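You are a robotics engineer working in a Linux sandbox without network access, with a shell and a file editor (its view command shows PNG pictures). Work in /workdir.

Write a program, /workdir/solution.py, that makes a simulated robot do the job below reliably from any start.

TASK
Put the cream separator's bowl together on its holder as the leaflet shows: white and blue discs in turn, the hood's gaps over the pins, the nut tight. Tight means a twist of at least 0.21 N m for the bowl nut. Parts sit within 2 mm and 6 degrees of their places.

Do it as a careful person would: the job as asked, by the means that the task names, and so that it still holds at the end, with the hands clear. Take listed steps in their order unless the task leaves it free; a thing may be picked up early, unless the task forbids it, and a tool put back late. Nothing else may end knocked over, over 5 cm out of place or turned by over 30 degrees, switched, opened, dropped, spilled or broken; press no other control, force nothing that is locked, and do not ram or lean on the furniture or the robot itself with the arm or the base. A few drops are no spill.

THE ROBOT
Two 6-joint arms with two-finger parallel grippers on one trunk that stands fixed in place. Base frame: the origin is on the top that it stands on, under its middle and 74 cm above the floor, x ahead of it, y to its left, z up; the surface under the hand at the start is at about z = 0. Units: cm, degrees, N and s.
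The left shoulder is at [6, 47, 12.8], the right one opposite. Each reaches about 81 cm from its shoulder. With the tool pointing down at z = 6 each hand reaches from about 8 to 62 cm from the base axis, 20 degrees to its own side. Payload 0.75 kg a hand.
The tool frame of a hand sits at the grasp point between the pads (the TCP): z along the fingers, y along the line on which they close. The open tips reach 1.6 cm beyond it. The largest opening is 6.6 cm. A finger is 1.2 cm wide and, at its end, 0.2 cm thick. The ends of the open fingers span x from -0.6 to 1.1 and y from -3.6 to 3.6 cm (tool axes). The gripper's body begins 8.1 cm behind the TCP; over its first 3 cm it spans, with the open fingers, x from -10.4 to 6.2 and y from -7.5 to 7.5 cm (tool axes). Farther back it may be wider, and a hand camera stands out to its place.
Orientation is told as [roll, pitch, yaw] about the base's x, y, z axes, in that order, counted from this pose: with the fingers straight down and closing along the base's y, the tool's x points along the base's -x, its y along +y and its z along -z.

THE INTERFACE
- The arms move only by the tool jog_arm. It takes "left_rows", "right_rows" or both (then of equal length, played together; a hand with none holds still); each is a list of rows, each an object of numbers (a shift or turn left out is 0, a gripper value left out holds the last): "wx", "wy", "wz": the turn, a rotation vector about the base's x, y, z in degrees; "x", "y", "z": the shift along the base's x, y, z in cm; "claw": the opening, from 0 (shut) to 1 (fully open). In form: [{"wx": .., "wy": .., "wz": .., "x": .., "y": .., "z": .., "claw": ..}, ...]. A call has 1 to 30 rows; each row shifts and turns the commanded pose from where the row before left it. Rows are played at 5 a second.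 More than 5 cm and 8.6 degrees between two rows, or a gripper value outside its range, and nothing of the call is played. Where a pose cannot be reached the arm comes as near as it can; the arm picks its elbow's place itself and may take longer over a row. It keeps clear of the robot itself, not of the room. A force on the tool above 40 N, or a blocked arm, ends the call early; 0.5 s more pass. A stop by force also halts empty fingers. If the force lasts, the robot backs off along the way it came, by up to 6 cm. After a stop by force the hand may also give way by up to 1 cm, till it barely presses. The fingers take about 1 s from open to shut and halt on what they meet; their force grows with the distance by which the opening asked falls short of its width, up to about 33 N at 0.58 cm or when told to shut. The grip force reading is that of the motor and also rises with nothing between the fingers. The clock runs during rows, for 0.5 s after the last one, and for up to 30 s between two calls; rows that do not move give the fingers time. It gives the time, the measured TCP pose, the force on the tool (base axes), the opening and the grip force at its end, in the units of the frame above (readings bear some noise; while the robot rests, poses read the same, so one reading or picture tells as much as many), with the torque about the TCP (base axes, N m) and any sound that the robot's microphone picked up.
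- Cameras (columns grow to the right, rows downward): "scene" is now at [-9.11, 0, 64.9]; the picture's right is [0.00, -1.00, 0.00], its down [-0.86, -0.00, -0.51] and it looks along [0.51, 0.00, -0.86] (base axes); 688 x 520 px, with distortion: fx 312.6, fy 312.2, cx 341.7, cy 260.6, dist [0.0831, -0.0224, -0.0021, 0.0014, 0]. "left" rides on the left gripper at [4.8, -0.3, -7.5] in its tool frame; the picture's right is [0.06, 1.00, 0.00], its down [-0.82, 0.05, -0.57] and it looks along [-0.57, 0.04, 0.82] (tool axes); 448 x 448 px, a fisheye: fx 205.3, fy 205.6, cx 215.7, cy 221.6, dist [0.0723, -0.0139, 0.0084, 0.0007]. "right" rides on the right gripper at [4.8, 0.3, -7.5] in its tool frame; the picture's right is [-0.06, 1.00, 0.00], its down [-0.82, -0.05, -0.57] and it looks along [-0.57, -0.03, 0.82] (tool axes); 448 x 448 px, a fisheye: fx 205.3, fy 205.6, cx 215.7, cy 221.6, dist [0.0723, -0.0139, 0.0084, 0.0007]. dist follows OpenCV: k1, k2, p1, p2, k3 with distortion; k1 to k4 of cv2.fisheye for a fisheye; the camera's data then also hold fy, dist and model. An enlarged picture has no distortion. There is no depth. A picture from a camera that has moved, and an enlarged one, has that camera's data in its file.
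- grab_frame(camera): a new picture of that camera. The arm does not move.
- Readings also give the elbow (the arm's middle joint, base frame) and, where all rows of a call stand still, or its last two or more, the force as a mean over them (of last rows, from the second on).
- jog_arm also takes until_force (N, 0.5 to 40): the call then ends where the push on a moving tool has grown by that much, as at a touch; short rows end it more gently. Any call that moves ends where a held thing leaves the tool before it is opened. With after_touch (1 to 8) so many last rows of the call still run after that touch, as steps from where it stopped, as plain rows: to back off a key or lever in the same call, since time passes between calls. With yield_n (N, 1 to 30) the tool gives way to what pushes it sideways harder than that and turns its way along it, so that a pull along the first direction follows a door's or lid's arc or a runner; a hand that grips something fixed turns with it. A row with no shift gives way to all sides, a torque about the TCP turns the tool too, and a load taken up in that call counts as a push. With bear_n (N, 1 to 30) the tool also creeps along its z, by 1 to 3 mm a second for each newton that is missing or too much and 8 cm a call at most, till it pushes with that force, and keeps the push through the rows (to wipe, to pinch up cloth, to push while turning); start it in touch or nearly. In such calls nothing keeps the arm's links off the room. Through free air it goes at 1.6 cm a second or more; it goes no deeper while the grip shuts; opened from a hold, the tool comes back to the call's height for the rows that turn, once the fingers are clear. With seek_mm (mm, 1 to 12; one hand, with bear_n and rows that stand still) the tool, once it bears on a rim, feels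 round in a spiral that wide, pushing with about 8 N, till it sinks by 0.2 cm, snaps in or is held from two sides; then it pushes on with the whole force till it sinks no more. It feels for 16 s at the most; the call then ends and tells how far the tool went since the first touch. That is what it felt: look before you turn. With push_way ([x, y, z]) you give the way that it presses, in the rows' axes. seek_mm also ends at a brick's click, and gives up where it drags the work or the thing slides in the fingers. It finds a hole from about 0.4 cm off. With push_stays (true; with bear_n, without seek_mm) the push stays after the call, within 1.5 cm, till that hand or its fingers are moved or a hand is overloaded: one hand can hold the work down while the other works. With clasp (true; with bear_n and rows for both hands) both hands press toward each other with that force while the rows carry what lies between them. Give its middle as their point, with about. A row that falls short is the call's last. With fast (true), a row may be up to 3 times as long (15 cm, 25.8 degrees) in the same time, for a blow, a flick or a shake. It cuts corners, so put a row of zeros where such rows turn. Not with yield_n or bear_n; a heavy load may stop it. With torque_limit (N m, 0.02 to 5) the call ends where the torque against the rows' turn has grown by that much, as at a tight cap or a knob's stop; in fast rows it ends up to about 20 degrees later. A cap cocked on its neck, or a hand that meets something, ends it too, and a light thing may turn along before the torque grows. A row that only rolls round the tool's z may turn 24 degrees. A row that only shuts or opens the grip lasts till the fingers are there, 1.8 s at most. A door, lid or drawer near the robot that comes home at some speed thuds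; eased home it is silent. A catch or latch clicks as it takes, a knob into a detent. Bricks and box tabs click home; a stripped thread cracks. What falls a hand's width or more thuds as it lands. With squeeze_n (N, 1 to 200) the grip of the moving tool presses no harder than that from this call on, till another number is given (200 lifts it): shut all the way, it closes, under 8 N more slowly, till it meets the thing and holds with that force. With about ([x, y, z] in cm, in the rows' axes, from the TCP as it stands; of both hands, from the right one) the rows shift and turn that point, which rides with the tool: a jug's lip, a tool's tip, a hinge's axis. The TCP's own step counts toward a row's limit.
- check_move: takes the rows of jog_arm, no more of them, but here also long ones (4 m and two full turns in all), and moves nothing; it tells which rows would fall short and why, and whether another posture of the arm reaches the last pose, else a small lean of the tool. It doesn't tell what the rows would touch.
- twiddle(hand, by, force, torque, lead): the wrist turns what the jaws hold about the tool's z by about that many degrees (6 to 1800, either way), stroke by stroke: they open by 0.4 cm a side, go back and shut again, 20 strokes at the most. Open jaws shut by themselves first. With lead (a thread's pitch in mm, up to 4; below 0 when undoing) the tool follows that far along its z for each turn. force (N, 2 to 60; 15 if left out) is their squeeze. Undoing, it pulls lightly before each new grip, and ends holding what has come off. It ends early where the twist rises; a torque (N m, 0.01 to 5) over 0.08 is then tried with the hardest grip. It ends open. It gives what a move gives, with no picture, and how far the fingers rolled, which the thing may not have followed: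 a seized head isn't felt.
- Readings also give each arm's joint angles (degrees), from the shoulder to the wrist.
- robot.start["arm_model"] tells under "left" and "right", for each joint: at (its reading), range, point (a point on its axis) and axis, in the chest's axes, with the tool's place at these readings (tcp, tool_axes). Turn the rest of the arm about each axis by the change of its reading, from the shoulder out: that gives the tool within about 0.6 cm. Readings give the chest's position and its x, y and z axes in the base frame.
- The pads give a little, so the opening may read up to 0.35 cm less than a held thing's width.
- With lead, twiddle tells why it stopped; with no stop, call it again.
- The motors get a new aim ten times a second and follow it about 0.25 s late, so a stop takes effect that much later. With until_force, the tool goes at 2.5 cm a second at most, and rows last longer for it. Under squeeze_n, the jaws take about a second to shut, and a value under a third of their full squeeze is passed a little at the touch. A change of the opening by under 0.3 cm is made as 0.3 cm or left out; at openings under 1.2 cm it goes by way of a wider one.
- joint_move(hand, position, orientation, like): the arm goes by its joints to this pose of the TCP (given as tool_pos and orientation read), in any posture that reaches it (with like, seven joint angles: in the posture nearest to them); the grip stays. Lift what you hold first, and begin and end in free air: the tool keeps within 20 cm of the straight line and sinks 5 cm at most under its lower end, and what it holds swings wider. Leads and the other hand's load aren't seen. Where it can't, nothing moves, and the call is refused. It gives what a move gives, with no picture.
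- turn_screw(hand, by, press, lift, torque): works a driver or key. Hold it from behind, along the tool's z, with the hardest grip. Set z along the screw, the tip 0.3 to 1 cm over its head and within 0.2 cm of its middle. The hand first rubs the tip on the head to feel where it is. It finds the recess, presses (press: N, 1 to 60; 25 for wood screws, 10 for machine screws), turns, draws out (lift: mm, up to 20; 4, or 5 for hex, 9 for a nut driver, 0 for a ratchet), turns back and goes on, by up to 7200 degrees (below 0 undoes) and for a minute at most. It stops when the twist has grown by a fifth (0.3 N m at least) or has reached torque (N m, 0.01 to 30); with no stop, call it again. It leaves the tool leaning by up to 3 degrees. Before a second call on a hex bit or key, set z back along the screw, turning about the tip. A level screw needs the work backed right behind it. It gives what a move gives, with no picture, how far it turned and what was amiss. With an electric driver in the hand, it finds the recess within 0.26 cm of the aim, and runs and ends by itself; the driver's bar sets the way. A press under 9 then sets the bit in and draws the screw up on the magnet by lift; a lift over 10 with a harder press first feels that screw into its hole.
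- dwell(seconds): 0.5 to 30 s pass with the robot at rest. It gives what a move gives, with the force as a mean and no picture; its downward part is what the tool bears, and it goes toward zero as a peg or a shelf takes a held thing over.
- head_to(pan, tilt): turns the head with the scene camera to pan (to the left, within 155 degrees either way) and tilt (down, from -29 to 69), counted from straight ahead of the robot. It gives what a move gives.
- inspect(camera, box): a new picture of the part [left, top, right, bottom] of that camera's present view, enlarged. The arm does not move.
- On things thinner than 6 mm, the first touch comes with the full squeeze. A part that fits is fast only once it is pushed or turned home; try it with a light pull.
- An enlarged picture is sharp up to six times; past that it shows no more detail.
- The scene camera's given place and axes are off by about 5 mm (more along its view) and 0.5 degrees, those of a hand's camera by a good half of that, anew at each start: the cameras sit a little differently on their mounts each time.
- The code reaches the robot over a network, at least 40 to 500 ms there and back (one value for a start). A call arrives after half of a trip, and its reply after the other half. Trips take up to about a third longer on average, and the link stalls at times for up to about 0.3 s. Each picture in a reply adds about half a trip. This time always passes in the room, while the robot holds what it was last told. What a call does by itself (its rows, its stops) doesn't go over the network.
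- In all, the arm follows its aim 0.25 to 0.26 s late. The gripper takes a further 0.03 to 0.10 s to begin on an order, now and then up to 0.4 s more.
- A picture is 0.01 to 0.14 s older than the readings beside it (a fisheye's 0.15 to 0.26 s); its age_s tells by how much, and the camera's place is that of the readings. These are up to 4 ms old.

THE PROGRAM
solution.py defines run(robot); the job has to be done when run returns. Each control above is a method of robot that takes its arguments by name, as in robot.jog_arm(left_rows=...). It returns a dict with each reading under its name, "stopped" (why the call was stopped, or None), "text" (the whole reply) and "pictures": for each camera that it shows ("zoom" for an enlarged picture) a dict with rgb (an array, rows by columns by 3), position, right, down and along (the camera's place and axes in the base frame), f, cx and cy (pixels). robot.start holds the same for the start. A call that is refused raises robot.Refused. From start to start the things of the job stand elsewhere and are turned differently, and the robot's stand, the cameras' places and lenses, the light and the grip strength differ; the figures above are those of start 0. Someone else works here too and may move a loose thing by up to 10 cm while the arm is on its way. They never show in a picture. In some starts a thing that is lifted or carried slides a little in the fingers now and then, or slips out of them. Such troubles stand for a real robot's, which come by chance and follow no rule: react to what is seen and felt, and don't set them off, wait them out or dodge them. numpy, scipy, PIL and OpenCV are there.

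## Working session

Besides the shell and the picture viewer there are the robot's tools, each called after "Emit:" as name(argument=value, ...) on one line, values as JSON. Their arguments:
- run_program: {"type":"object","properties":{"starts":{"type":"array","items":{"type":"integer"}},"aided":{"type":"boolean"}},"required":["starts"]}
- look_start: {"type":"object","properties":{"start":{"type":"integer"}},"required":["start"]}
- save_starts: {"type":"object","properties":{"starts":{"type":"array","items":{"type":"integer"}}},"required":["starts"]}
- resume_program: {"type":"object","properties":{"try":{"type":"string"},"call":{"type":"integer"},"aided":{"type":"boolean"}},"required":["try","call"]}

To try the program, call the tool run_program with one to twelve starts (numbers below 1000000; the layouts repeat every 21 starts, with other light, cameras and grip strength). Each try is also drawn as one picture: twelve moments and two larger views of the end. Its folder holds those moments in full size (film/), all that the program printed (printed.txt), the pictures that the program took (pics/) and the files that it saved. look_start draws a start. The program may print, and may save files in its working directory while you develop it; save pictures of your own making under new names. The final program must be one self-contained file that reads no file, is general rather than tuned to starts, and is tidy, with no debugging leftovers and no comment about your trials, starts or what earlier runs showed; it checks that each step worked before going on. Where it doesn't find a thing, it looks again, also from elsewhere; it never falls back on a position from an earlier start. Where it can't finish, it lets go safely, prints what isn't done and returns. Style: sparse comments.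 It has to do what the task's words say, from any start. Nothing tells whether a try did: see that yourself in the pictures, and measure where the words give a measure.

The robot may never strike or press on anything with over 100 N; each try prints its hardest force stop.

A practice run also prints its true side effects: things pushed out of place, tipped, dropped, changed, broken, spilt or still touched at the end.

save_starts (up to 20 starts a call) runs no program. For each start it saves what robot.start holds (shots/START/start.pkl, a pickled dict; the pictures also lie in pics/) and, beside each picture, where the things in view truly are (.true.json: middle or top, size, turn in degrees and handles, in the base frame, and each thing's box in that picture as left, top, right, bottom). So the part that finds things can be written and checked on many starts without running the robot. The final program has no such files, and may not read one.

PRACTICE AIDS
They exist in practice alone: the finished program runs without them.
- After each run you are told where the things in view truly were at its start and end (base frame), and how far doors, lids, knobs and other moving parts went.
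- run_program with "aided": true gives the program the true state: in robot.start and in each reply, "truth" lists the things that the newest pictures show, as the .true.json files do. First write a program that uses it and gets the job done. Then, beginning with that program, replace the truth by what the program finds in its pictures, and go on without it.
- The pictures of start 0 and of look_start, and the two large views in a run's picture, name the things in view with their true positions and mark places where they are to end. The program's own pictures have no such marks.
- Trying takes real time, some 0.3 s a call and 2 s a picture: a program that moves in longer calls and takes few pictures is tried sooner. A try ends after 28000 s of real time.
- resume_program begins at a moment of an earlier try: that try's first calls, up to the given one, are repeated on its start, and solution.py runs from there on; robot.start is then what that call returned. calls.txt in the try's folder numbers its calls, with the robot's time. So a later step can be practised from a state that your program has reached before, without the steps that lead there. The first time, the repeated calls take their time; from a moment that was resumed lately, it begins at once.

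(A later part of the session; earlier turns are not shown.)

```bash
cd /workdir && wc -l src/*.py && cat src/a_geom.py src/b_parts.py src/c_view.py
```

```text
  219 src/a_geom.py
  103 src/b_parts.py
  385 src/c_view.py
  275 src/d_arm.py
  223 src/e_room.py
  632 src/f_job.py
 1837 total
"""Puts the cream separator's bowl together on its holder, guided by the cameras."""
import itertools

import cv2
import numpy as np
from scipy.spatial import ConvexHull
from scipy.spatial.transform import Rotation

inv, norm, rad, deg = np.linalg.inv, np.linalg.norm, np.radians, np.degrees
UP = np.array([0.0, 0.0, 1.0])


# ---------------------------------------------------------------- geometry

def rot(vector):
    return cv2.Rodrigues(np.array(vector, float))[0]


def rotvec(R):
    return Rotation.from_matrix(R).as_rotvec()


def frame(R=np.eye(3), p=(0, 0, 0)):
    T = np.eye(4)
    T[:3, :3], T[:3, 3] = R, p
    return T


def upright(p, yaw=0.0):
    return frame(rot(UP * yaw), p)


def apply(T, X):
    return X @ T[:3, :3].T + T[:3, 3]


def unit(v):
    return v / np.maximum(norm(v, axis=-1, keepdims=True), 1e-12)


def nudged(T, step):
    """T turned about its own origin by step[:3] and shifted by step[3:]."""
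    return frame(rot(step[:3]) @ T[:3, :3], T[:3, 3] + step[3:])


def gap(A, B):
    """The step that takes B to A."""
    return np.r_[rotvec(A[:3, :3] @ B[:3, :3].T), A[:3, 3] - B[:3, 3]]


def swing(a, b):
    """The shortest turn from direction a to direction b."""
    axis = np.cross(a, b)
    return rot(unit(axis) * np.arctan2(norm(axis), a @ b))


def yaw_of(T):
    level = swing(T[:3, 2], UP) @ T[:3, 0]
    return np.arctan2(level[1], level[0])


def tilt_of(T):
    return deg(np.arccos(np.clip(T[2, 2], -1, 1)))


def wrap(angle, period=2 * np.pi):
    return (angle + period / 2) % period - period / 2


def spread(tilt, yaw, level, height):
    """Standard deviations of a pose, from degrees and centimetres."""
    return np.array([rad(tilt), rad(tilt), rad(yaw), level, level, height])


# ------------------------------------------------------------------ shapes

class Lathe:
    """A solid of revolution, given by (radius, height) pairs from the bottom up."""

    def __init__(self, profile, at=(0, 0, 0)):
        self.at = np.array(at, float)
        bands = [(*a, *b) for a, b in zip(profile, profile[1:]) if b[1] > a[1]]
        self.r0, self.z0, self.r1, self.z1 = np.array(bands, float).T
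        self.middle = self.at + UP * (self.z0[0] + self.z1[-1]) / 2
        self.reach = np.hypot(max(r for r, _ in profile), (self.z1[-1] - self.z0[0]) / 2)

    def blocks(self, X, eye, grow):
        X, d = (X - self.at)[:, None], (eye - X)[:, None]
        dz = np.where(abs(d[..., 2]) < 1e-6, 1e-6, d[..., 2])
        ta, tb = (self.z0 - X[..., 2]) / dz, (self.z1 - X[..., 2]) / dz
        lo, hi = np.maximum(np.minimum(ta, tb), 1e-4), np.minimum(np.maximum(ta, tb), 1)
        slope = (self.r1 - self.r0) / (self.z1 - self.z0)
        r, dr = self.r0 + grow + slope * (X[..., 2] - self.z0), slope * dz
        a = (d[..., :2] ** 2).sum(-1) - dr ** 2
        b = (X[..., :2] * d[..., :2]).sum(-1) - r * dr
        c = (X[..., :2] ** 2).sum(-1) - r ** 2
        nearest = np.clip(-b / np.where(a > 1e-9, a, 1e-9), lo, hi)
        inside = np.min([(a * t + 2 * b) * t + c for t in (lo, hi, nearest)], axis=0) < 0
        return (inside & (hi > lo)).any(1)


class Hull:
    """The convex solid around some points."""

    def __init__(self, points):
        points = np.array(points, float)
        self.planes = np.unique(ConvexHull(points).equations.round(6), axis=0)
        self.middle = (points.min(0) + points.max(0)) / 2
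        self.reach = norm(points - self.middle, axis=1).max()

    def blocks(self, X, eye, grow):
        height = X @ self.planes[:, :3].T + self.planes[:, 3] - grow
        rate = (eye - X) @ self.planes[:, :3].T
        t = -height / np.where(abs(rate) < 1e-9, 1e-9, rate)
        enter = np.where(rate <= -1e-9, t, 0).max(1)
        leave = np.where(rate > -1e-9, t, 1).min(1)
        return np.maximum(enter, 0) < np.minimum(leave, 1)


def blocked(solids, X, eye, grow):
    out = np.zeros(len(X), bool)
    way = unit(X - eye)
    for solid in solids:
        to = solid.middle - eye
        near = np.flatnonzero((to @ to - (way @ to) ** 2 < (solid.reach + 0.5) ** 2) & ~out)
        if len(near):
            out[near] = solid.blocks(X[near], eye, grow)
    return out


def rectangle(x, y, z):
    return [(x, y, z), (-x, y, z), (-x, -y, z), (x, -y, z)]


def rings(profile, count=12):
    a = np.arange(count) * 2 * np.pi / count
    return np.vstack([np.c_[r * np.cos(a), r * np.sin(a), np.full(count, z)] for r, z in profile])


def loop(corners):
    return list(zip(corners, corners[1:] + corners[:1]))


class Shape:
    """Solids, and the circles, flanks and lines on them that show as edges.

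    A circle is (radius, height, wall, x, y); wall is the height of a thin band
    below it, negative where the band faces inward. A hollow shape shows its inside from below.
    """

    def __init__(self, solids, circles=(), flanks=(), lines=(), inside=None):
        self.solids, self.inside = list(solids), inside
        self.circles = [np.r_[c, 0, 0, 0][:5] for c in circles]
        self.flanks = list(flanks)
        self.lines = [np.array(line, float) for line in lines]

    def edges(self, eye, f, pitch=3.0):
        """Points on the edges that show from eye, some pixels apart, and their directions."""
        if self.inside and norm(eye[:2]) < -1.4 * eye[2]:
            return self.inside.edges(eye, f, pitch)
        lines = list(self.lines)
        for (r0, z0), (r1, z1) in self.flanks:
            c = (r0 + (r1 - r0) / (z1 - z0) * (eye[2] - z0)) / max(norm(eye[:2]), 1e-6)
            if abs(c) < 0.97:
                for a in np.arctan2(eye[1], eye[0]) + np.array([1, -1]) * np.arccos(c):
                    u = np.array([np.cos(a), np.sin(a), 0])
                    lines.append(np.array([u * r0 + UP * z0, u * r1 + UP * z1]))
        X, D, E = [], [], []
        for k, (r, z, wall, x, y) in enumerate(self.circles):
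            n = int(np.clip(2 * np.pi * r * f / norm(eye - (x, y, z)) / pitch, 8, 90))
            a = np.arange(n) * 2 * np.pi / n
            out = np.c_[np.cos(a), np.sin(a), np.zeros(n)]
            half = UP * np.copysign(wall / 2, eye[2] - z + abs(wall) / 2)
            near = r * out + (x, y, z - abs(wall) / 2) + half
            band = wall * f * (out * (eye - near)).sum(1) / ((eye - near) ** 2).sum(1)
            wide = band > 2.5
            near[(band > 0) & ~wide] -= half
            X += [near, near[wide] - 2 * half]
            D.append(np.cross(UP, np.r_[out, out[wide]]))
            E.append(np.full(n + wide.sum(), k))
        for k, (a, b) in enumerate(lines, len(self.circles)):
            angle = np.arccos(min(unit(a - eye) @ unit(b - eye), 1))
            n = int(np.clip(angle * f / pitch, 1, 50))
            X.append(a + (np.arange(n)[:, None] + 0.75) / (n + 0.5) * (b - a))
            D.append(np.tile(unit(b - a), (n, 1)))
            E.append(np.full(n, k))
        X, D, E = np.vstack(X), np.vstack(D), np.concatenate(E)
        seen = ~blocked(self.solids, X, eye, -0.02)
        return X[seen], D[seen], E[seen]


class Torus(Shape):
    """A ring of round section that lies on the level 0."""

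    def __init__(self, radius, cord):
        super().__init__([])
        self.radius, self.cord = radius, cord

    def edges(self, eye, f, pitch=3.0):
        n = int(np.clip(2 * np.pi * self.radius * f / norm(eye) / pitch, 8, 90))
        core = rings([(self.radius, self.cord)], n)
        D = np.cross(UP, core) / self.radius
        side = self.cord * unit(np.cross(D, core - eye))
        return np.r_[core + side, core - side], np.r_[D, D], np.repeat([0, 1], n)


class Body:
    """A shape at a pose that is known to within sigma; a held one's pose is in the tool's frame."""

    def __init__(self, shape, T, sigma=np.zeros(6), kind=None, held=False):
        self.shape, self.T, self.sigma, self.kind, self.held = shape, T, sigma, kind, held
        self.support, self.seen = 0.0, 0

    def copy(self):
        return Body(self.shape, self.T.copy(), self.sigma, self.kind, self.held)

    @property
    def p(self):
        return self.T[:3, 3]


# The parts, each with its origin in the middle of its foot (cm).

def turned(profile, circles, flanks, solids=(), lines=(), inside=None):
    sides = [(profile[k], profile[k + 1]) for k in flanks]
    return Shape([Lathe(profile), *solids], circles, sides, lines, inside)


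def both_ends(points):
    return [np.array(points, float) * (s, s, 1) for s in (1, -1)]


PIN = [(r, y, z) for r in (3.7, 4.11) for y, z in
       ((0.3, 1.2), (0.3, 2.64), (0.06, 3), (-0.06, 3), (-0.3, 2.64), (-0.3, 1.2))]
PIN_EDGES = ((0, 1), (1, 2), (3, 4), (4, 5), (6, 7), (7, 8), (9, 10), (10, 11), (1, 7), (2, 8), (3, 9), (4, 10), (6, 11))
PIN_LINES = [line for a, b in PIN_EDGES for line in both_ends([PIN[a], PIN[b]])]
GAP_LINES = [line for y in (0.45, -0.45) for line in both_ends([(3.55, y, 0.5), (3.98, y, 0.5)])]
HEXAGON = [(1.732 * np.cos(a), 1.732 * np.sin(a)) for a in rad(np.arange(30, 390, 60))]

BASE = turned([(3.8, 1.2), (3.8, 1.8), (3.06, 1.8), (2.96, 2.1), (0.7, 2.1), (0.7, 10), (0.39, 10.6)],
              [(3.8, 1.8, 0.6), (3, 2.1, 0.3), (0.7, 2.1), (0.39, 10.6)], [4, 5],
              [Hull(p) for p in both_ends(PIN)], PIN_LINES)
RING = Torus(3.3, 0.2)
CONE = turned([(2.75, 0), (2.75, 0.07), (1.35, 1.7), (1.05, 1.7), (1.05, 5.2), (0.92, 5.7)],
              [(2.75, 0.07, 0.07), (1.35, 1.7), (0.75, 5.7)], [1, 3])
HOLLOW = Shape([], [(3, 0.05), (1.1, 1.95)])
DISC = turned([(3, 0), (3, 0.25), (1.45, 2)], [(3, 0.25, 0.25), (1.1, 2)], [1], inside=HOLLOW)
TOP_DISC = turned([(3, 0), (3, 0.25), (1.4, 2), (1.4, 3.4)], [(3, 0.25, 0.25), (1.4, 3.4), (1.1, 3.4)], [1, 2],
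                  inside=HOLLOW)
HOOD = turned([(4.02, 0), (4.02, 0.5), (3.56, 0.5), (3.56, 3.77), (1.83, 5.77), (1.83, 7.2)],
              [(4.02, 0.5), (3.56, 0.5), (3.56, 3.77), (1.83, 5.77), (1.82, 7.2), (0.75, 7.2)], [2, 3, 4],
              lines=GAP_LINES)
NUT = Shape([Hull([(x, y, z) for x, y in HEXAGON for z in (0, 1.3)])], [(0.72, 1.3)],
            lines=[line for z in (0, 1.3) for line in loop([(x, y, z) for x, y in HEXAGON])])
HOLDER = Shape([Hull(rectangle(5.12, 3.52, 0) + rectangle(5.12, 3.52, 1.03)),
                Hull(rectangle(2.43, 1.82, 1) + rectangle(2.43, 1.82, 2.5))],
               [(0.36, 1.22, 0, x, y) for x, y, _ in rectangle(4.12, 2.52, 0)],
               lines=loop(rectangle(5.12, 3.52, 1.03)) + loop(rectangle(2.43, 1.82, 2.5))
               + loop(rectangle(1.52, 0.92, 2.5)))
MACHINE = turned([(8.7, 0), (8.7, 1.2), (6.3, 2.7), (5.2, 12), (7.15, 12), (7.15, 18.7), (3, 18.7), (3, 25),
                  (9.45, 25), (11.55, 33.3)], [(8.7, 1.2, 1.2), (7.15, 18.7), (9.45, 25), (11.55, 33.3), (10.85, 33.3)], [8])
SPOUTS = np.array([[(7, 0, 14), (13.8, 0, 11.5)], [(5.44, 4.41, 17.5), (10.72, 8.68, 15)]])
PLANK = Shape([Hull(rectangle(13.79, 8.98, 0) + rectangle(13.79, 8.98, 0.97))], lines=loop(rectangle(13.79, 8.98, 0.97)))
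LEAFLET = Shape([], lines=loop([(21, 0, 0.5), (-21, 0, 0.5), (-21, 14.1, 26.5), (21, 14.1, 26.5)]))


def pegs(side):
    """Where the pegs stand on the board left (1) or right (-1) of the holder."""
    return np.array([(x, y, 2) for x in (-9.2, 0, 9.2) for y in (-4.6, 4.6) if (x, y) != (-side * 9.2, 4.6)])


def board(side):
    """A drying board with all its discs."""
    discs = [Lathe([(3, 0), (3, 0.25), (1.4, 2), (1.4, 3.4)], p) for p in pegs(side)]
    return Shape(PLANK.solids + discs, [(3, 2.25, 0.25, x, y) for x, y, _ in pegs(side)], lines=PLANK.lines)


def fingers(opening):
    """The two fingers on their rail, and the edges of their tips, in the tool's frame."""
    wedge = [(1.0, -0.1, 1.65), (-0.3, -0.1, 1.65), (1.0, 0.3, 1.65), (-2.7, 0.5, -5.3),
             (1.9, 0.5, -3.6), (2.05, 2.9, -3.6), (-2.7, 3, -5.3)]
    knuckle = [(x, y, z) for x in (-2.5, 2.5) for y, z in ((0.55, -3.6), (3.5, -3.6), (0.55, -8), (5.5, -8))]
    tip = [[(0.75, 0, 1.6), (-0.22, 0, 1.6)], [(-0.22, 0, 1.6), (-2.32, 0.57, -4.07)],
           [(0.75, 0.2, 1.6), (1.49, 1.75, -2.07)]]

    def pair(points):
        return [(np.array(points) + (0, opening / 2, 0)) * (1, s, 1) for s in (1, -1)]
    rail = rectangle(2.5, 9, -7.35) + rectangle(2.5, 9, -12)
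    return (Shape([Hull(p) for p in pair(wedge) + pair(knuckle) + [rail]]),
            Shape([], lines=[line for ends in tip for line in pair(ends)]))


class Kind:
    """What a thing looks like: its edges, its colour and where that shows, its bulk and its symmetry."""

    def __init__(self, name, shape, colour, skin, bulk, period=0):
        self.name, self.shape, self.colour, self.period = name, shape, colour, rad(period)
        self.skin, self.bulk, self.profile = rings(skin), rings(bulk), bulk
        self.middle = self.skin.mean(0)
        self.radius, self.height = np.max(bulk, axis=0)


HOLDER_KIND = Kind("holder", HOLDER, "red", [(3, 1.03), (1.7, 2.5)], [(5.1, 0), (2.4, 2.5)], 180)
MACHINE_KIND = Kind("separator", MACHINE, "red", [(7.5, 2), (6, 6)], [(8.7, 0)])
KINDS = {kind.name: kind for kind in (
    Kind("base", BASE, "steel", [(3.4, 1.8), (2, 2.1), (0.7, 4)], [(1.1, 0), (3.9, 1.2), (4.1, 3), (0.7, 3.1), (0.7, 7), (0.4, 10.6)], 180),
    Kind("ring", RING, "black", [(3.3, 0.25)], [(3.5, 0), (3.5, 0.4)]),
    Kind("cone", CONE, "brass", [(2, 0.95), (1.05, 3)], [(2.75, 0), (1.3, 1.7), (1, 5.7)]),
    Kind("white disc", DISC, "white", [(2.2, 1.15)], [(3, 0), (1.45, 2)]),
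    Kind("blue disc", DISC, "blue", [(2.2, 1.15)], [(3, 0), (1.45, 2)]),
    Kind("top disc", TOP_DISC, "red", [(2.2, 1.15), (1.4, 2.7)], [(3, 0), (1.4, 2), (1.4, 3.4)]),
    Kind("hood", HOOD, "steel", [(3.56, 2), (2.7, 4.8), (1.3, 7.2)], [(4, 0), (3.56, 3.8), (1.83, 5.8), (1.83, 7.2)], 180),
    Kind("nut", NUT, "brass", [(1.15, 1.3)], [(1.7, 0), (1.7, 1.3)], 60))}


def hand_balls(opening):
    """Balls that fill the hand, as centres in the tool's frame and radii."""
    finger = [(0.25, 0.1, 1.2, 0.5), (0.2, 0.4, 0, 0.9), (0, 0.8, -1.5, 1.4), (-0.2, 1.3, -3.4, 2.1), (0, 1.5, -6, 2.5)]
    return np.array([(x, s * (opening / 2 + y), z, r) for x, y, z, r in finger for s in (1, -1)]
                    + [(x, y, -9.7, 2.2) for x in (-1.5, 1.5) for y in (-5.5, -2, 2, 5.5)]
                    + [(4.8, 0, -8.8, 2.3), (4.5, 0, -12.5, 2.5), (-5, 0, -10.6, 2.8), (-8, 0, -10.6, 2.6),
                       (0, 0, -14, 4), (0, 0, -20, 4.5)])


# ------------------------------------------------------------------ seeing

def ramp(values, zero, one):
    return np.clip((values - zero) / (one - zero), 0, 1)


class View:
    """A picture with its lens and its camera's pose."""

    def __init__(self, picture):
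        self.rgb, self.model, self.dist = picture["rgb"], picture.get("model"), picture.get("dist")
        self.f = np.array([picture["f"], picture.get("fy", picture["f"])])
        self.c = np.array([picture["cx"], picture["cy"]])
        u, _, v = np.linalg.svd(np.array([picture[k] for k in ("right", "down", "along")]).T)
< truncated lines 347-422 >
...ch):
        """Offsets and strengths of the edges met along the normals."""
        s = np.arange(-reach - 1, reach + 1.01, 0.5)
        line = uv[:, None] + n[:, None] * s[:, None]
        side = np.c_[-n[:, 1], n[:, 0]][:, None]
        left, mid, right = (self.sample(self.tone, line + k * side) for k in (-1.2, 0, 1.2))
        tone = (left + mid + right) / 3
        g = norm(tone[:, 2:] - tone[:, :-2], axis=2)
        along = norm(left - right, axis=2)[:, 2:-2] / 2.4
        a, b, c = g[:, :-2], g[:, 1:-1], g[:, 2:]
        strength = np.where((b >= a) & (b > c) & (b > 1.5 * along), b, 0)
        return s[2:-2] + np.clip(0.25 * (a - c) / np.minimum(a - 2 * b + c, -1e-6), -0.3, 0.3), strength

    def place(self, body):
        return self.T @ self.hand @ body.T if body.held else body.T

    def eye(self, body):
        """The camera's place in a body's frame."""
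        return apply(inv(self.place(body)), self.T[:3, 3])

    def unhidden(self, W, bodies, grow):
        ok = self.shows(self.project(W))
        for body in bodies:
            if ok.any():
                ok[ok] = ~blocked(body.shape.solids, apply(inv(self.place(body)), W[ok]), self.eye(body), grow)
        return ok

    def outline(self, body, others=(), pitch=3.0):
        """The body's edge points that show: in its own frame, their directions and edge numbers."""
        X, D, E = body.shape.edges(self.eye(body), self.f[0], pitch)
        ok = self.unhidden(apply(self.place(body), X), [other for other in others if other is not body], 0.08)
        return X[ok], D[ok], E[ok]

    def normals(self, T, X, D):
        uv = self.project(apply(T, X))
        t = unit(self.project(apply(T, X + 0.01 * D)) - uv)
        return uv, np.stack([t[..., 1], -t[..., 0]], -1)


def fit(view, bodies, camera=None, cover=(), reaches=(5, 4, 3, 2, 2, 1.5)):
    """Moves the bodies, and the camera if its sigma is given, till their edges meet the picture's."""
    everything = [*bodies, *cover]
    start = [b.T.copy() for b in bodies] + [view.T.copy()]
    sigma = np.concatenate([b.sigma for b in bodies] + [np.zeros(6) if camera is None else camera])
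    prior = 1 / np.maximum(sigma, 1e-6) ** 2
    normal = np.diag(prior)
    for turn, reach in enumerate(reaches):
        if turn % 2 == 0:
            marks = [view.outline(b, everything) for b in bodies]
            owner = np.concatenate([np.full(len(m[0]), k) for k, m in enumerate(marks)])
            if not len(owner):
                break
        uv, n = map(np.vstack, zip(*(view.normals(view.place(b), *m[:2]) for b, m in zip(bodies, marks))))
        offsets, strength = view.crossings(uv, n, reach)
        merit = np.minimum(strength, 1.5) ** 0.7 * (strength > 0.12)
        for scale in (0.6 * reach, 0.4 * reach, 0.3 * reach):
            W = np.vstack([apply(view.place(b), m[0]) for b, m in zip(bodies, marks)])
            now = view.project(W)
            miss = offsets - ((now - uv) * n).sum(1)[:, None]
            weight = merit / (1 + (miss / scale) ** 2) ** 2
            pick = np.arange(len(W)), weight.argmax(1)
            miss, weight = miss[pick], weight[pick] * 2
            g = np.stack([((view.project(W + e) - now) * n).sum(1) for e in np.eye(3) * 1e-3], 1) * 1e3
            J = np.zeros((len(W), len(prior)))
            for k, b in enumerate(bodies):
                i = owner == k
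                axes = (view.T @ view.hand)[:3, :3] if b.held else np.eye(3)
                J[i, 6 * k:6 * k + 6] = np.c_[np.cross(W[i] - view.place(b)[:3, 3], g[i]) @ axes, g[i] @ axes]
                if not b.held:
                    J[i, -6:] = -np.c_[np.cross(W[i] - view.T[:3, 3], g[i]), g[i]]
            drift = np.concatenate([gap(T, T0) for T, T0 in zip([b.T for b in bodies] + [view.T], start)])
            normal = J.T @ (J * weight[:, None]) + np.diag(prior)
            step = np.linalg.solve(normal, J.T @ (weight * miss) - prior * drift).reshape(-1, 6)
            for b, s in zip([*bodies, view], step):
                b.T = nudged(b.T, s)
    doubt = np.sqrt(np.diag(inv(normal))).reshape(-1, 6)
    for k, b in enumerate(bodies):
        mine = owner == k
        b.seen, b.doubt = mine.sum(), doubt[k]
        b.support = np.mean((abs(miss[mine]) < 0.8) & (weight[mine] > 0.05)) if b.seen else 0.0
    return doubt[-1]


def grid(*axes):
    return np.stack(np.meshgrid(*axes, indexing="ij"), -1).reshape(-1, len(axes))


def span(half, step):
    return np.arange(-round(half / step), round(half / step) + 1) * step


def scan(view, W, D, pivot, steps, blur):
    """The agreement of edge points with the picture after each of these steps about the pivot."""
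    n = view.normals(np.eye(4), W, D)[1]
    scores = []
    for part in np.array_split(steps, len(steps) * len(W) // 200000 + 1):
        R = Rotation.from_rotvec(part[:, :3]).as_matrix().transpose(0, 2, 1)
        P = (W - pivot) @ R + pivot + part[:, None, 3:]
        uv = view.project(P)
        if abs(steps[:, :3]).max() > 0.2:
            t = unit(view.project(P + 0.01 * D @ R) - uv)
            n = np.stack([t[..., 1], -t[..., 0]], -1)
        scores.append(view.agreement(uv, n, blur).mean(1))
    return np.concatenate(scores)


def edge_points(view, bodies, others, most=250):
    marks = [(view.place(b), *view.outline(b, others)[:2]) for b in bodies]
    W, D = np.vstack([apply(T, X) for T, X, _ in marks]), np.vstack([D @ T[:3, :3].T for T, _, D in marks])
    keep = np.linspace(0, len(W) - 1, min(most, len(W))).astype(int)
    return W[keep], D[keep]


def shift_camera(view, bodies, others, steps, blur=1.0):
    W, D = edge_points(view, bodies, others)
    if len(W) > 10:
        step = steps[scan(view, W, D, view.T[:3, 3], steps, blur).argmax()]
        R = rot(-step[:3])
        view.T = frame(R @ view.T[:3, :3], view.T[:3, 3] - R @ step[3:])


def shift_body(view, body, others, steps, blur=1.0):
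    W, D = edge_points(view, [body], others, 150)
    if len(W) > 10:
        T = view.place(body)
        T = nudged(T, steps[scan(view, W, D, T[:3, 3], steps, blur).argmax()])
        body.T = inv(view.T @ view.hand) @ T if body.held else T


def shifts(level, step, height=0.0, rise=0.4, turn=0):
    return grid([0], [0], span(rad(turn), rad(4)), span(level, step), span(level, step), span(height, rise))


def lines_shown(view, body, others):
    """How well a body's straight edges show, on both sides of its x axis."""
    X, D, E = view.outline(body, others, 2.0)
    uv, n = view.normals(view.place(body), X, D)
    first = len(body.shape.circles)
    mine = (E >= first) & (E < first + len(body.shape.lines))
    mine[mine] = ~((norm(uv[mine, None] - uv[~mine], axis=2) < 3.5) & (abs(n[mine] @ n[~mine].T) > 0.8)).any(1)
    X, uv, n = X[mine], uv[mine], n[mine]
    contrast = norm(view.sample(view.tone, uv + 1.5 * n) - view.sample(view.tone, uv - 1.5 * n), axis=1)
    merit = view.agreement(uv, n, 0) * np.minimum(contrast, 1.5)
    sides = np.bincount(2 * (X[:, 0] > 0) + (X[:, 1] > 0), merit, 4).reshape(2, 2)
    return (1.5 * sides.min(1).sum() + 0.25 * sides.sum()) / np.sqrt(len(uv) + 10)


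def gaps_shown(view, hood, others, angles):
    """For each turn of the hood, how far its flange's colour breaks off where the gaps would be."""
    W = apply(view.place(hood), rings([(3.88, 0.5)], 360))
    seen = view.unhidden(W + 0.05 * view.place(hood)[:3, 2], [hood, *others], 0.06)
    if seen.sum() < 50:
        return 0.0
    around, tone = rad(np.flatnonzero(seen)), view.sample(view.tone, view.project(W[seen]))
    usual = np.median(tone[abs(wrap(around[:, None] - around)).argsort(1)[:, :50]], axis=1)
    odd = ramp(norm(tone - usual, axis=1), 1.5, 3) - 0.4
    off = deg(abs(wrap(around - angles[:, None], np.pi)))
    return 0.3 * np.select([off < 6.8, off < 11], [1, -1.5]) @ odd


def turn_body(view, body, others, angles):
    """Turns a body about its own axis by the angle at which it shows best."""
    turned = [Body(body.shape, body.T @ upright((0, 0, 0), angle), held=body.held) for angle in angles]
    others = [other for other in others if other is not body]
    scores = np.array([lines_shown(view, b, others) for b in turned])
    if body.shape is HOOD:
        scores += gaps_shown(view, body, others, angles)
    body.T = turned[np.argmax(scores - 0.01 * abs(angles))].T


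def shift_ring(view, ring, others, steps):
    """Shifts a ring to where the picture gets lighter all round its outer edge."""
    outside, inside = (apply(ring.T, rings([(RING.radius + r, RING.cord)], 48)) for r in (0.32, 0.08))
    seen = view.unhidden(outside + UP * RING.cord, others, 0.3)
    outside, inside = (view.sample(view.tone, view.project(W + steps[:, None, 3:])).mean(2) for W in (outside, inside))
    ring.T = nudged(ring.T, steps[(np.minimum(outside - inside, 4) @ seen).argmax()])


def cord_shown(view, T, others):
    """How far a ring's cord is black, and darker than both its sides in some colour, from 0 to 1."""
    core = apply(T, rings([(RING.radius, RING.cord)], 48))
    side = 0.45 * unit(np.cross(np.roll(core, 1, 0) - np.roll(core, -1, 0), core - view.T[:3, 3]))
    left, middle, right = (view.sample(view.tone, view.project(core + k * side)) for k in (-1, 0, 1))
    seen, black = view.unhidden(core, others, 0.3), view.sample(view.tint("black"), view.project(core))
    ridge = ramp((np.minimum(left, right) - middle).max(1), 0.2, 1.2)
    return ramp((ridge + 0.4 * black) @ seen / max(seen.sum(), 16), 0.45, 0.85)


def likeness(view, body, others=()):
    """How well a body's edges and colour agree with the picture; about 0 for chance and 1 at best."""
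    T, kind = view.place(body), body.kind
    X, D, _ = view.outline(body, others)
    if len(X) < 12:
        return 0.0
    edges = view.agreement(*view.normals(T, X, D), 0).mean()
    if kind is None or kind.colour == "steel":
        return edges
    if kind.shape is RING:
        return edges * cord_shown(view, T, others)
    skin = apply(T, kind.skin)
    skin = skin[view.unhidden(skin, [b for b in others if b is not body] + [body] * int(view.eye(body)[2] > 0), -0.15)]
    if len(skin) < 2:
        return 0.0
    return edges * ramp(view.sample(view.tint(kind.colour), view.project(skin)).mean(), 0.05, 0.35)


def blobs(view, kind, level, count, covers):
    """Pixels where a patch of about the kind's size and colour lies over the bench."""
    size = kind.radius * view.scale(view.ground(np.array(view.rgb.shape[1::-1]) / 2, 0)) / 2
    small = cv2.resize(view.tint(kind.colour), None, fx=0.5, fy=0.5, interpolation=cv2.INTER_AREA)
    if kind.shape is RING:
        wide = cv2.morphologyEx(small, cv2.MORPH_OPEN, np.ones((int(size / 3) + 3,) * 2))
        peak = cv2.GaussianBlur(small - cv2.dilate(wide, np.ones((5, 5))), (0, 0), 0.8 * size)
    else:
        peak = cv2.GaussianBlur(small, (0, 0), 0.6 * size) - 0.8 * cv2.GaussianBlur(small, (0, 0), 1.5 * size)
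    tops = np.argwhere((peak >= cv2.dilate(peak, np.ones((int(size) + 2,) * 2))) & (peak > 0.02))
    found = []
    for v, u in sorted(tops, key=lambda top: -peak[tuple(top)]):
        uv = np.array([u, v]) * 2 + 0.5
        p = view.ground(uv, level + kind.middle[2])
        near = (view.model != "fisheye" or view.scale(p) > 5) and -8 < p[0] < 64 and abs(p[1]) < 76
        if near and norm(view.project(p) - uv) < 3 and view.unhidden(p[None], [b for b in covers if b.held], -0.3)[0]:
            found.append((peak[v, u], uv, p))
        if len(found) == count:
            break
    return found


def attitudes(kind, tilts):
    yaws = np.arange(0, kind.period, rad(12 if kind.shape is NUT else 5)) if kind.shape in (NUT, HOLDER) else [0]
    out = []
    for tilt in rad(tilts):
        count = max(1, round(30 * np.sin(tilt)))
        for a in np.arange(count) * 2 * np.pi / count:
            out += [rot([tilt * np.cos(a), tilt * np.sin(a), 0]) @ rot(UP * yaw) for yaw in yaws]
    return out


def rough_pose(view, kind, uv, level, turns, others):
    """The best of these attitudes for a thing that rests on the level near a pixel, and its score."""
    best, half = (-1, None), 0.5 + kind.radius * (1.1 if kind.shape is RING else 0.7)
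    steps = shifts(half, max(0.2, half / 16))
    for R in turns:
        height = level - ((kind.bulk - kind.middle) @ R.T)[:, 2].min()
        middle = view.ground(uv, height)
        if kind.shape is RING and abs(R[:, 2] @ unit(view.T[:3, 3] - middle)) < 0.3:
            continue
        body = Body(kind.shape, frame(R, middle - R @ kind.middle), kind=kind)
        W, D = edge_points(view, [body], others, 70)
        if len(W) > 12:
            scores = scan(view, W, D, middle, steps, max(1, round(view.scale(middle) * max(0.13, half / 25))))
            if scores.max() > best[0]:
                body.T = nudged(body.T, steps[scores.argmax()])
                best = scores.max(), body
    return best


def refine(view, body, others, tilt):
    """Brings a body that is roughly right onto the picture's edges."""
    steps = grid(*[span(rad(tilt), rad(2))] * 2, [0], *[span(0.3, 0.1)] * 2, [0])
    steps[:, 3:] -= np.cross(steps[:, :3], view.place(body)[:3, :3] @ body.kind.middle)
    shift_body(view, body, others, steps)
    fit(view, [body], None, others, (3, 2))
    if body.kind.period:
        turn_body(view, body, others, span(body.kind.period / 2, rad(2)))
    fit(view, [body], None, others, (3, 2, 2, 1.5))


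def find(views, kind, level=0.0, tilts=(0,), count=1, known=(), covers=()):
    """The things of a kind that show best in these views, each with its likeness as its support."""
    spots = sorted(((*blob, view) for view in views for blob in blobs(view, kind, level, count + 8, covers)),
                   key=lambda spot: -spot[0])
    chosen, turns = [], attitudes(kind, tilts)
    for _, uv, p, view in spots:
        margin = min(*uv, *(view.rgb.shape[1::-1] - uv)) / view.scale(p)
        twin = [c for c in chosen if norm(c[0] - p) < 2.5]
        if twin and twin[0][1] < min(margin, kind.radius + 3):
            twin[0][1:] = margin, uv, view
        elif not twin and len(chosen) < 2 * count + 8 and all(norm((p - b.p)[:2]) > 2 for b in known):
            chosen.append([p, margin, uv, view])
    rough = [(*rough_pose(view, kind, uv, level, turns, covers), view) for _, _, uv, view in chosen]
    found = []
    for _, body, view in sorted(rough, key=lambda r: -r[0])[:count + 4]:
        if body is not None:
            body.sigma = spread(4 if len(tilts) > 1 else 0.3, 3, 0.5, 0.15 if len(tilts) < 4 else 0.5)
            refine(view, body, covers, 6 if len(tilts) > 1 else 0)
            shown = len(view.outline(body, covers)[0]) / (len(body.shape.edges(view.eye(body), view.f[0])[0]) + 1)
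            body.support = likeness(view, body, covers) * ramp(shown, 0.1, 0.5)
            found.append(body)
    best = []
    for body in sorted(found, key=lambda b: -b.support):
        if all(norm((body.p - b.p)[:2]) > 2.5 for b in best):
            best.append(body)
    return best[:count]
```

```bash
cd /workdir && cat src/d_arm.py
```

```text
# -------------------------------------------------------------------- arms

JOINTS = [0, 1, 3, 4, 5, 6]
DOWN = np.diag([-1.0, 1.0, -1.0])
FULL_OPENING = 6.6
TIP = 1.6
ARM_LENGTH = 60.6
FOREARM_BALLS = np.array([(0, 0, -z, 3) for z in range(0, 31, 5)])
# How far each joint trails its command, in degrees: always, and per cm of the hand's lever.
FRICTION = np.array([0.22, 0.1, 0.42, 0.09, 0.08, 0.2])
LOAD_FRICTION = np.array([0, 0.013, 0, 0, 0, 0])
LOAD_SAG = np.array([0, 0.025, 0.023, 0, 0, 0])


class Trouble(Exception):
    """A step did not work."""


def heading(yaw, lean=0.0):
    """The tool pointing down and leaning toward yaw by so many degrees, its camera behind."""
    return rot(UP * yaw) @ rot([0, -rad(lean), 0]) @ DOWN


def raised(T, height):
    return frame(T[:3, :3], T[:3, 3] + UP * height)


def row(step):
    values = zip(("wx", "wy", "wz", "x", "y", "z"), np.r_[deg(step[:3]), step[3:]])
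    return {key: float(value) for key, value in values if abs(value) > 1e-6} or {"z": 0.0}


def eased(length, step):
    """Shares of a way, row by row, that start and end gently."""
    t = np.linspace(0, 1, int(np.ceil(1.5 * length / step + 1.5)) + 1)[1:]
    return t * t * (3 - 2 * t)


class Arm:
    """An arm that is moved by true poses; it learns its friction and its readings' error."""

    def __init__(self, robot, side):
        self.robot, self.side = robot, side
        start, model = robot.start, robot.start["arm_model"][side]
        chest = frame(np.array(start["chest axes"]).T, start["chest position"])
        self.axes = unit(np.array(model["axis"])[JOINTS] @ chest[:3, :3].T)
        self.points = apply(chest, np.array(model["point"])[JOINTS])
        self.shoulder = self.points[1]
        self.zero = np.array(model["at"])[JOINTS]
        self.first = self.pose_in(start)
        self.read(start)
        self.sag, self.friction = np.zeros(6), FRICTION.copy()
        self.command = self.forward(self.q + 0.7 * self.band(self.q)[0])[0]
        self.offset = self.usual_offset = np.zeros(6)
        self.held, self.wide = None, FULL_OPENING
        self.mount = self.find_mount(View(start["pictures"][side]))

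    def pose_in(self, reply):
        turn = Rotation.from_euler("xyz", reply[self.side + "_orientation"], degrees=True)
        return frame(turn.as_matrix() @ DOWN, reply[self.side + "_tool_pos"])

    def read(self, reply):
        angles = np.array(reply[self.side + "_joint angles"])[JOINTS]
        self.q = self.inverse(self.pose_in(reply), angles)
        self.opening = reply[self.side + "_opening"]
        self.reply = reply

    def find_mount(self, view):
        """The camera's pose in the tool's frame, from the fingertips' edges."""
        view.T = inv(self.first) @ view.T
        tips = Body(fingers(self.opening)[1], np.eye(4), np.zeros(6))
        shift_camera(view, [tips], [], shifts(0.6, 0.06, 0.6, 0.15), 0.7)
        fit(view, [tips], spread(0.2, 0.2, 0.25, 0.25), reaches=(3, 2, 2, 1.5))
        return view.T

    def forward(self, q):
        T, axes, points = np.eye(4), [], []
        for axis, point, angle in zip(self.axes, self.points, rad(q - self.zero)):
            axes.append(T[:3, :3] @ axis)
            points.append(apply(T, point))
            R = rot(axis * angle)
            T = T @ frame(R, point - R @ point)
        T = T @ self.first
        return T, rad(np.c_[axes, np.cross(axes, T[:3, 3] - np.array(points))].T)

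    def inverse(self, T, q):
        for _ in range(25):
            F, J = self.forward(q)
            step = np.linalg.solve(J.T @ J + 1e-9 * np.eye(6), J.T @ gap(T, F))
            q = q + step / max(1, abs(step).max() / 25)
            if abs(step).max() < 0.01:
                break
        return q

    @property
    def T(self):
        return self.forward(self.q + self.offset)[0]

    def seen_at(self, T):
        self.offset = self.inverse(T, self.q) - self.q

    def bearing(self, p):
        return np.arctan2(p[1] - self.shoulder[1], p[0] - self.shoulder[0])

    def wrist(self, T):
        """From shoulder to wrist at this pose of the tool."""
        return apply(T @ inv(self.first), self.points[4]) - self.shoulder

    def stretch(self, T):
        """How far the wrist is from the shoulder by the elbow's reading."""
        return norm(self.wrist(T)) + 0.18 * self.usual_offset[2]

    def forearm(self, T):
        """The wrist's frame at this pose of the tool, with z from the elbow to the wrist."""
        wrist = self.wrist(T)
        rise = np.arcsin(unit(wrist)[2]) - np.arccos(min(norm(wrist) / ARM_LENGTH, 1))
        return frame(swing(UP, unit(wrist * (1, 1, 0)) * np.cos(rise) + UP * np.sin(rise)), self.shoulder + wrist)

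    def wrist_angles(self, T):
        """How far the wrist is bent and rolled, in degrees."""
        x, y, z = self.forearm(T)[:3, 2] @ T[:3, :3]
        return deg(np.arccos(z)), deg(abs(np.arctan2(y, -x)))

    def twist(self, T):
        return wrap(yaw_of(T[:3, :3] @ DOWN) - self.bearing(T[:3, 3]))

    def strain(self, T):
        """How awkward a pose is for the arm; in the hundreds where it is out of reach."""
        stretch, (bend, roll) = self.stretch(T), self.wrist_angles(T)
        return ((roll / 70) ** 2 + 0.5 * max(stretch - 54, 0) ** 2 + 0.02 * max(bend - 105, 30 - bend, 0) ** 2
                + 500 * (stretch > 59.2 or roll > 160 or bend > 122))

    def balls(self):
        balls = hand_balls(max(self.opening, 3))
        if self.held:
            load = apply(self.held.T, rings(self.held.kind.profile, 8))
            balls = np.r_[balls, np.c_[load, np.full(len(load), 0.2)]]
        return balls

    # Ways are lists of true poses, one for each row.

    def line(self, A, B, step=2.0):
        d = gap(B, A)
        length = max(norm(d[3:]), deg(norm(d[:3])) * step / 6)
        return [nudged(A, d * s) for s in eased(length, step)] if length > 1e-3 else [B]

    def arc(self, A, B, step=3.5):
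        """The way round the shoulder."""
        ends = []
        for T in (A, B):
            bearing, twist = self.bearing(T[:3, 3]), self.twist(T)
            lean = rotvec(rot(-UP * (bearing + twist)) @ T[:3, :3] @ DOWN)
            ends.append(np.r_[bearing, twist, lean, norm((T[:3, 3] - self.shoulder)[:2]), T[2, 3]])
        a, d = ends[0], ends[1] - ends[0]
        length = norm([d[0] * max(ends[0][5], ends[1][5]), d[5], d[6]])
        turn = deg(max(norm([d[0] + d[1], *d[2:5]]), abs(d[1])))
        way = []
        for s in eased(max(length, turn * step / 7.5), step):
            bearing, twist, *lean, radius, z = a + d * s
            p = self.shoulder[:2] + radius * np.array([np.cos(bearing), np.sin(bearing)])
            way.append(frame(rot(UP * (bearing + twist)) @ rot(lean) @ DOWN, (*p, z)))
        return way

    def band(self, q):
        """The middle and half the width of the band of commands that leave the joints at q."""
        T, J = self.forward(q)
        lever = deg(J[5] - 12 * np.cross(J[:3].T, T[:3, 2])[:, 2])
        return self.sag + LOAD_SAG * lever, self.friction + LOAD_FRICTION * abs(lever)

    def commands_for(self, way):
        """Commands that lead the joints by their friction, the joints' last aim and their last directions."""
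        q, commands = self.q, []
        middle, half = self.band(q)
        lead = np.clip((self.inverse(self.command, q) - q - middle) / half, -1, 1)
        for T in way:
            aim = self.inverse(T, q + self.offset) - self.offset
            middle, half = self.band(aim)
            lead = np.clip(lead + 15 * (aim - q) / half, -1, 1)
            q = aim
            commands.append(self.forward(q + middle + lead * half)[0])
        return commands, q, lead

    def idle(self):
        """The command that leaves the arm where it is, pressing on nothing."""
        return self.forward(self.q + self.band(self.q)[0])[0]

    def reaches(self, way):
        """Whether the robot's own limits allow this way."""
        commands = self.commands_for(way[:-4:len(way) // 26 + 1] + way[-4:])[0]
        rows = [row(gap(B, A)) for A, B in zip([self.command, *commands], commands)]
        try:
            return "fall short" not in self.robot.check_move(**{self.side + "_rows": rows})["text"]
        except self.robot.Refused:
            return False

    def play(self, commands, opening=None, **options):
        """Goes through these commands; tells whether they all ran in full."""
        whole = True
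        while commands:
            rows, command = [], self.command
            while commands and len(rows) < 30:
                step = gap(commands[0], command)
                parts = int(max(norm(step[3:]) / 4.9, deg(norm(step[:3])) / 8.5)) + 1
                rows.append(row(step / parts))
                command, commands = nudged(command, step / parts), commands[parts == 1:]
            if opening is not None:
                rows[0]["claw"], opening = opening / FULL_OPENING, None
            try:
                self.read(self.robot.jog_arm(**{self.side + "_rows": rows}, **options))
            except self.robot.Refused as refusal:
                raise Trouble(f"a move was refused: {refusal}")
            self.command = command
            if self.reply["stopped"]:
                self.command = self.pose_in(self.reply)
                return False
            if "out of reach" in self.reply["text"]:
                self.command, whole = self.idle(), False
        return whole

    def follow(self, way, free=True, opening=None):
        commands, aim, lead = self.commands_for(way)
        if self.play(commands + commands[-1:], opening) and free and norm(self.reply[self.side + "_wrist_force"]) < 18:
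            miss = np.clip(aim - self.q, -2, 2) * abs(lead)
            self.sag = np.clip(self.sag + np.where(abs(miss) > 0.5, 0.7, 0.45) * miss, -3, 3)
            self.friction = np.clip(self.friction + 0.12 * np.clip(miss, -0.3, 0.3) * lead, 0.03, 1)
        if self.reply["stopped"]:
            raise Trouble(f"the {self.side} arm was stopped: {self.reply['stopped']}")

    def move(self, T, step=2.0, free=True):
        self.follow(self.line(self.T, T, step), free)

    def settle(self, T, within=0.06, tries=4, height=1.0):
        for _ in range(tries):
            if self.distance(T, height) < within:
                break
            self.move(T)

    def distance(self, T, height=1.0):
        """How far the tool is from a pose; height is the weight of the vertical part."""
        return norm(gap(T, self.T) * (6, 6, 6, 1, 1, height))

    def relax(self):
        self.play([self.idle()])

    def roll(self, angle, step=8.4, **options):
        """Rolls about the tool's z by so many degrees; tells whether it got there."""
        angles = np.linspace(0, rad(angle), int(abs(angle) / step) + 2)[1:]
        return self.play([self.command @ upright((0, 0, 0), a) for a in angles], **options)

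    def claw(self, opening, force=None):
        self.play([self.command] * 2, opening, **({"squeeze_n": force} if force else {}))

    # The hand's camera.

    def view(self, picture):
        view = View(picture)
        view.T, view.hand = self.T @ self.mount, inv(self.mount)
        return view

    def picture(self):
        return self.view(self.robot.grab_frame(camera=self.side)["pictures"][self.side])

    def enlarged(self, view, points, margin=12):
        uv = view.project(points)
        middle, half = (uv.min(0) + uv.max(0)) / 2, max(np.ptp(uv, axis=0).max() / 2 + margin, 38)
        size = view.rgb.shape[0]
        half = min(half, size / 2)
        corner = np.clip(middle - half, 0, size - 2 * half)
        box = [int(v) for v in (*corner, *(corner + 2 * half))]
        return self.view(self.robot.inspect(camera=self.side, box=box)["pictures"]["zoom"])

    def cover(self):
        return Body(fingers(self.opening)[0], np.eye(4), np.zeros(6), held=True)
```

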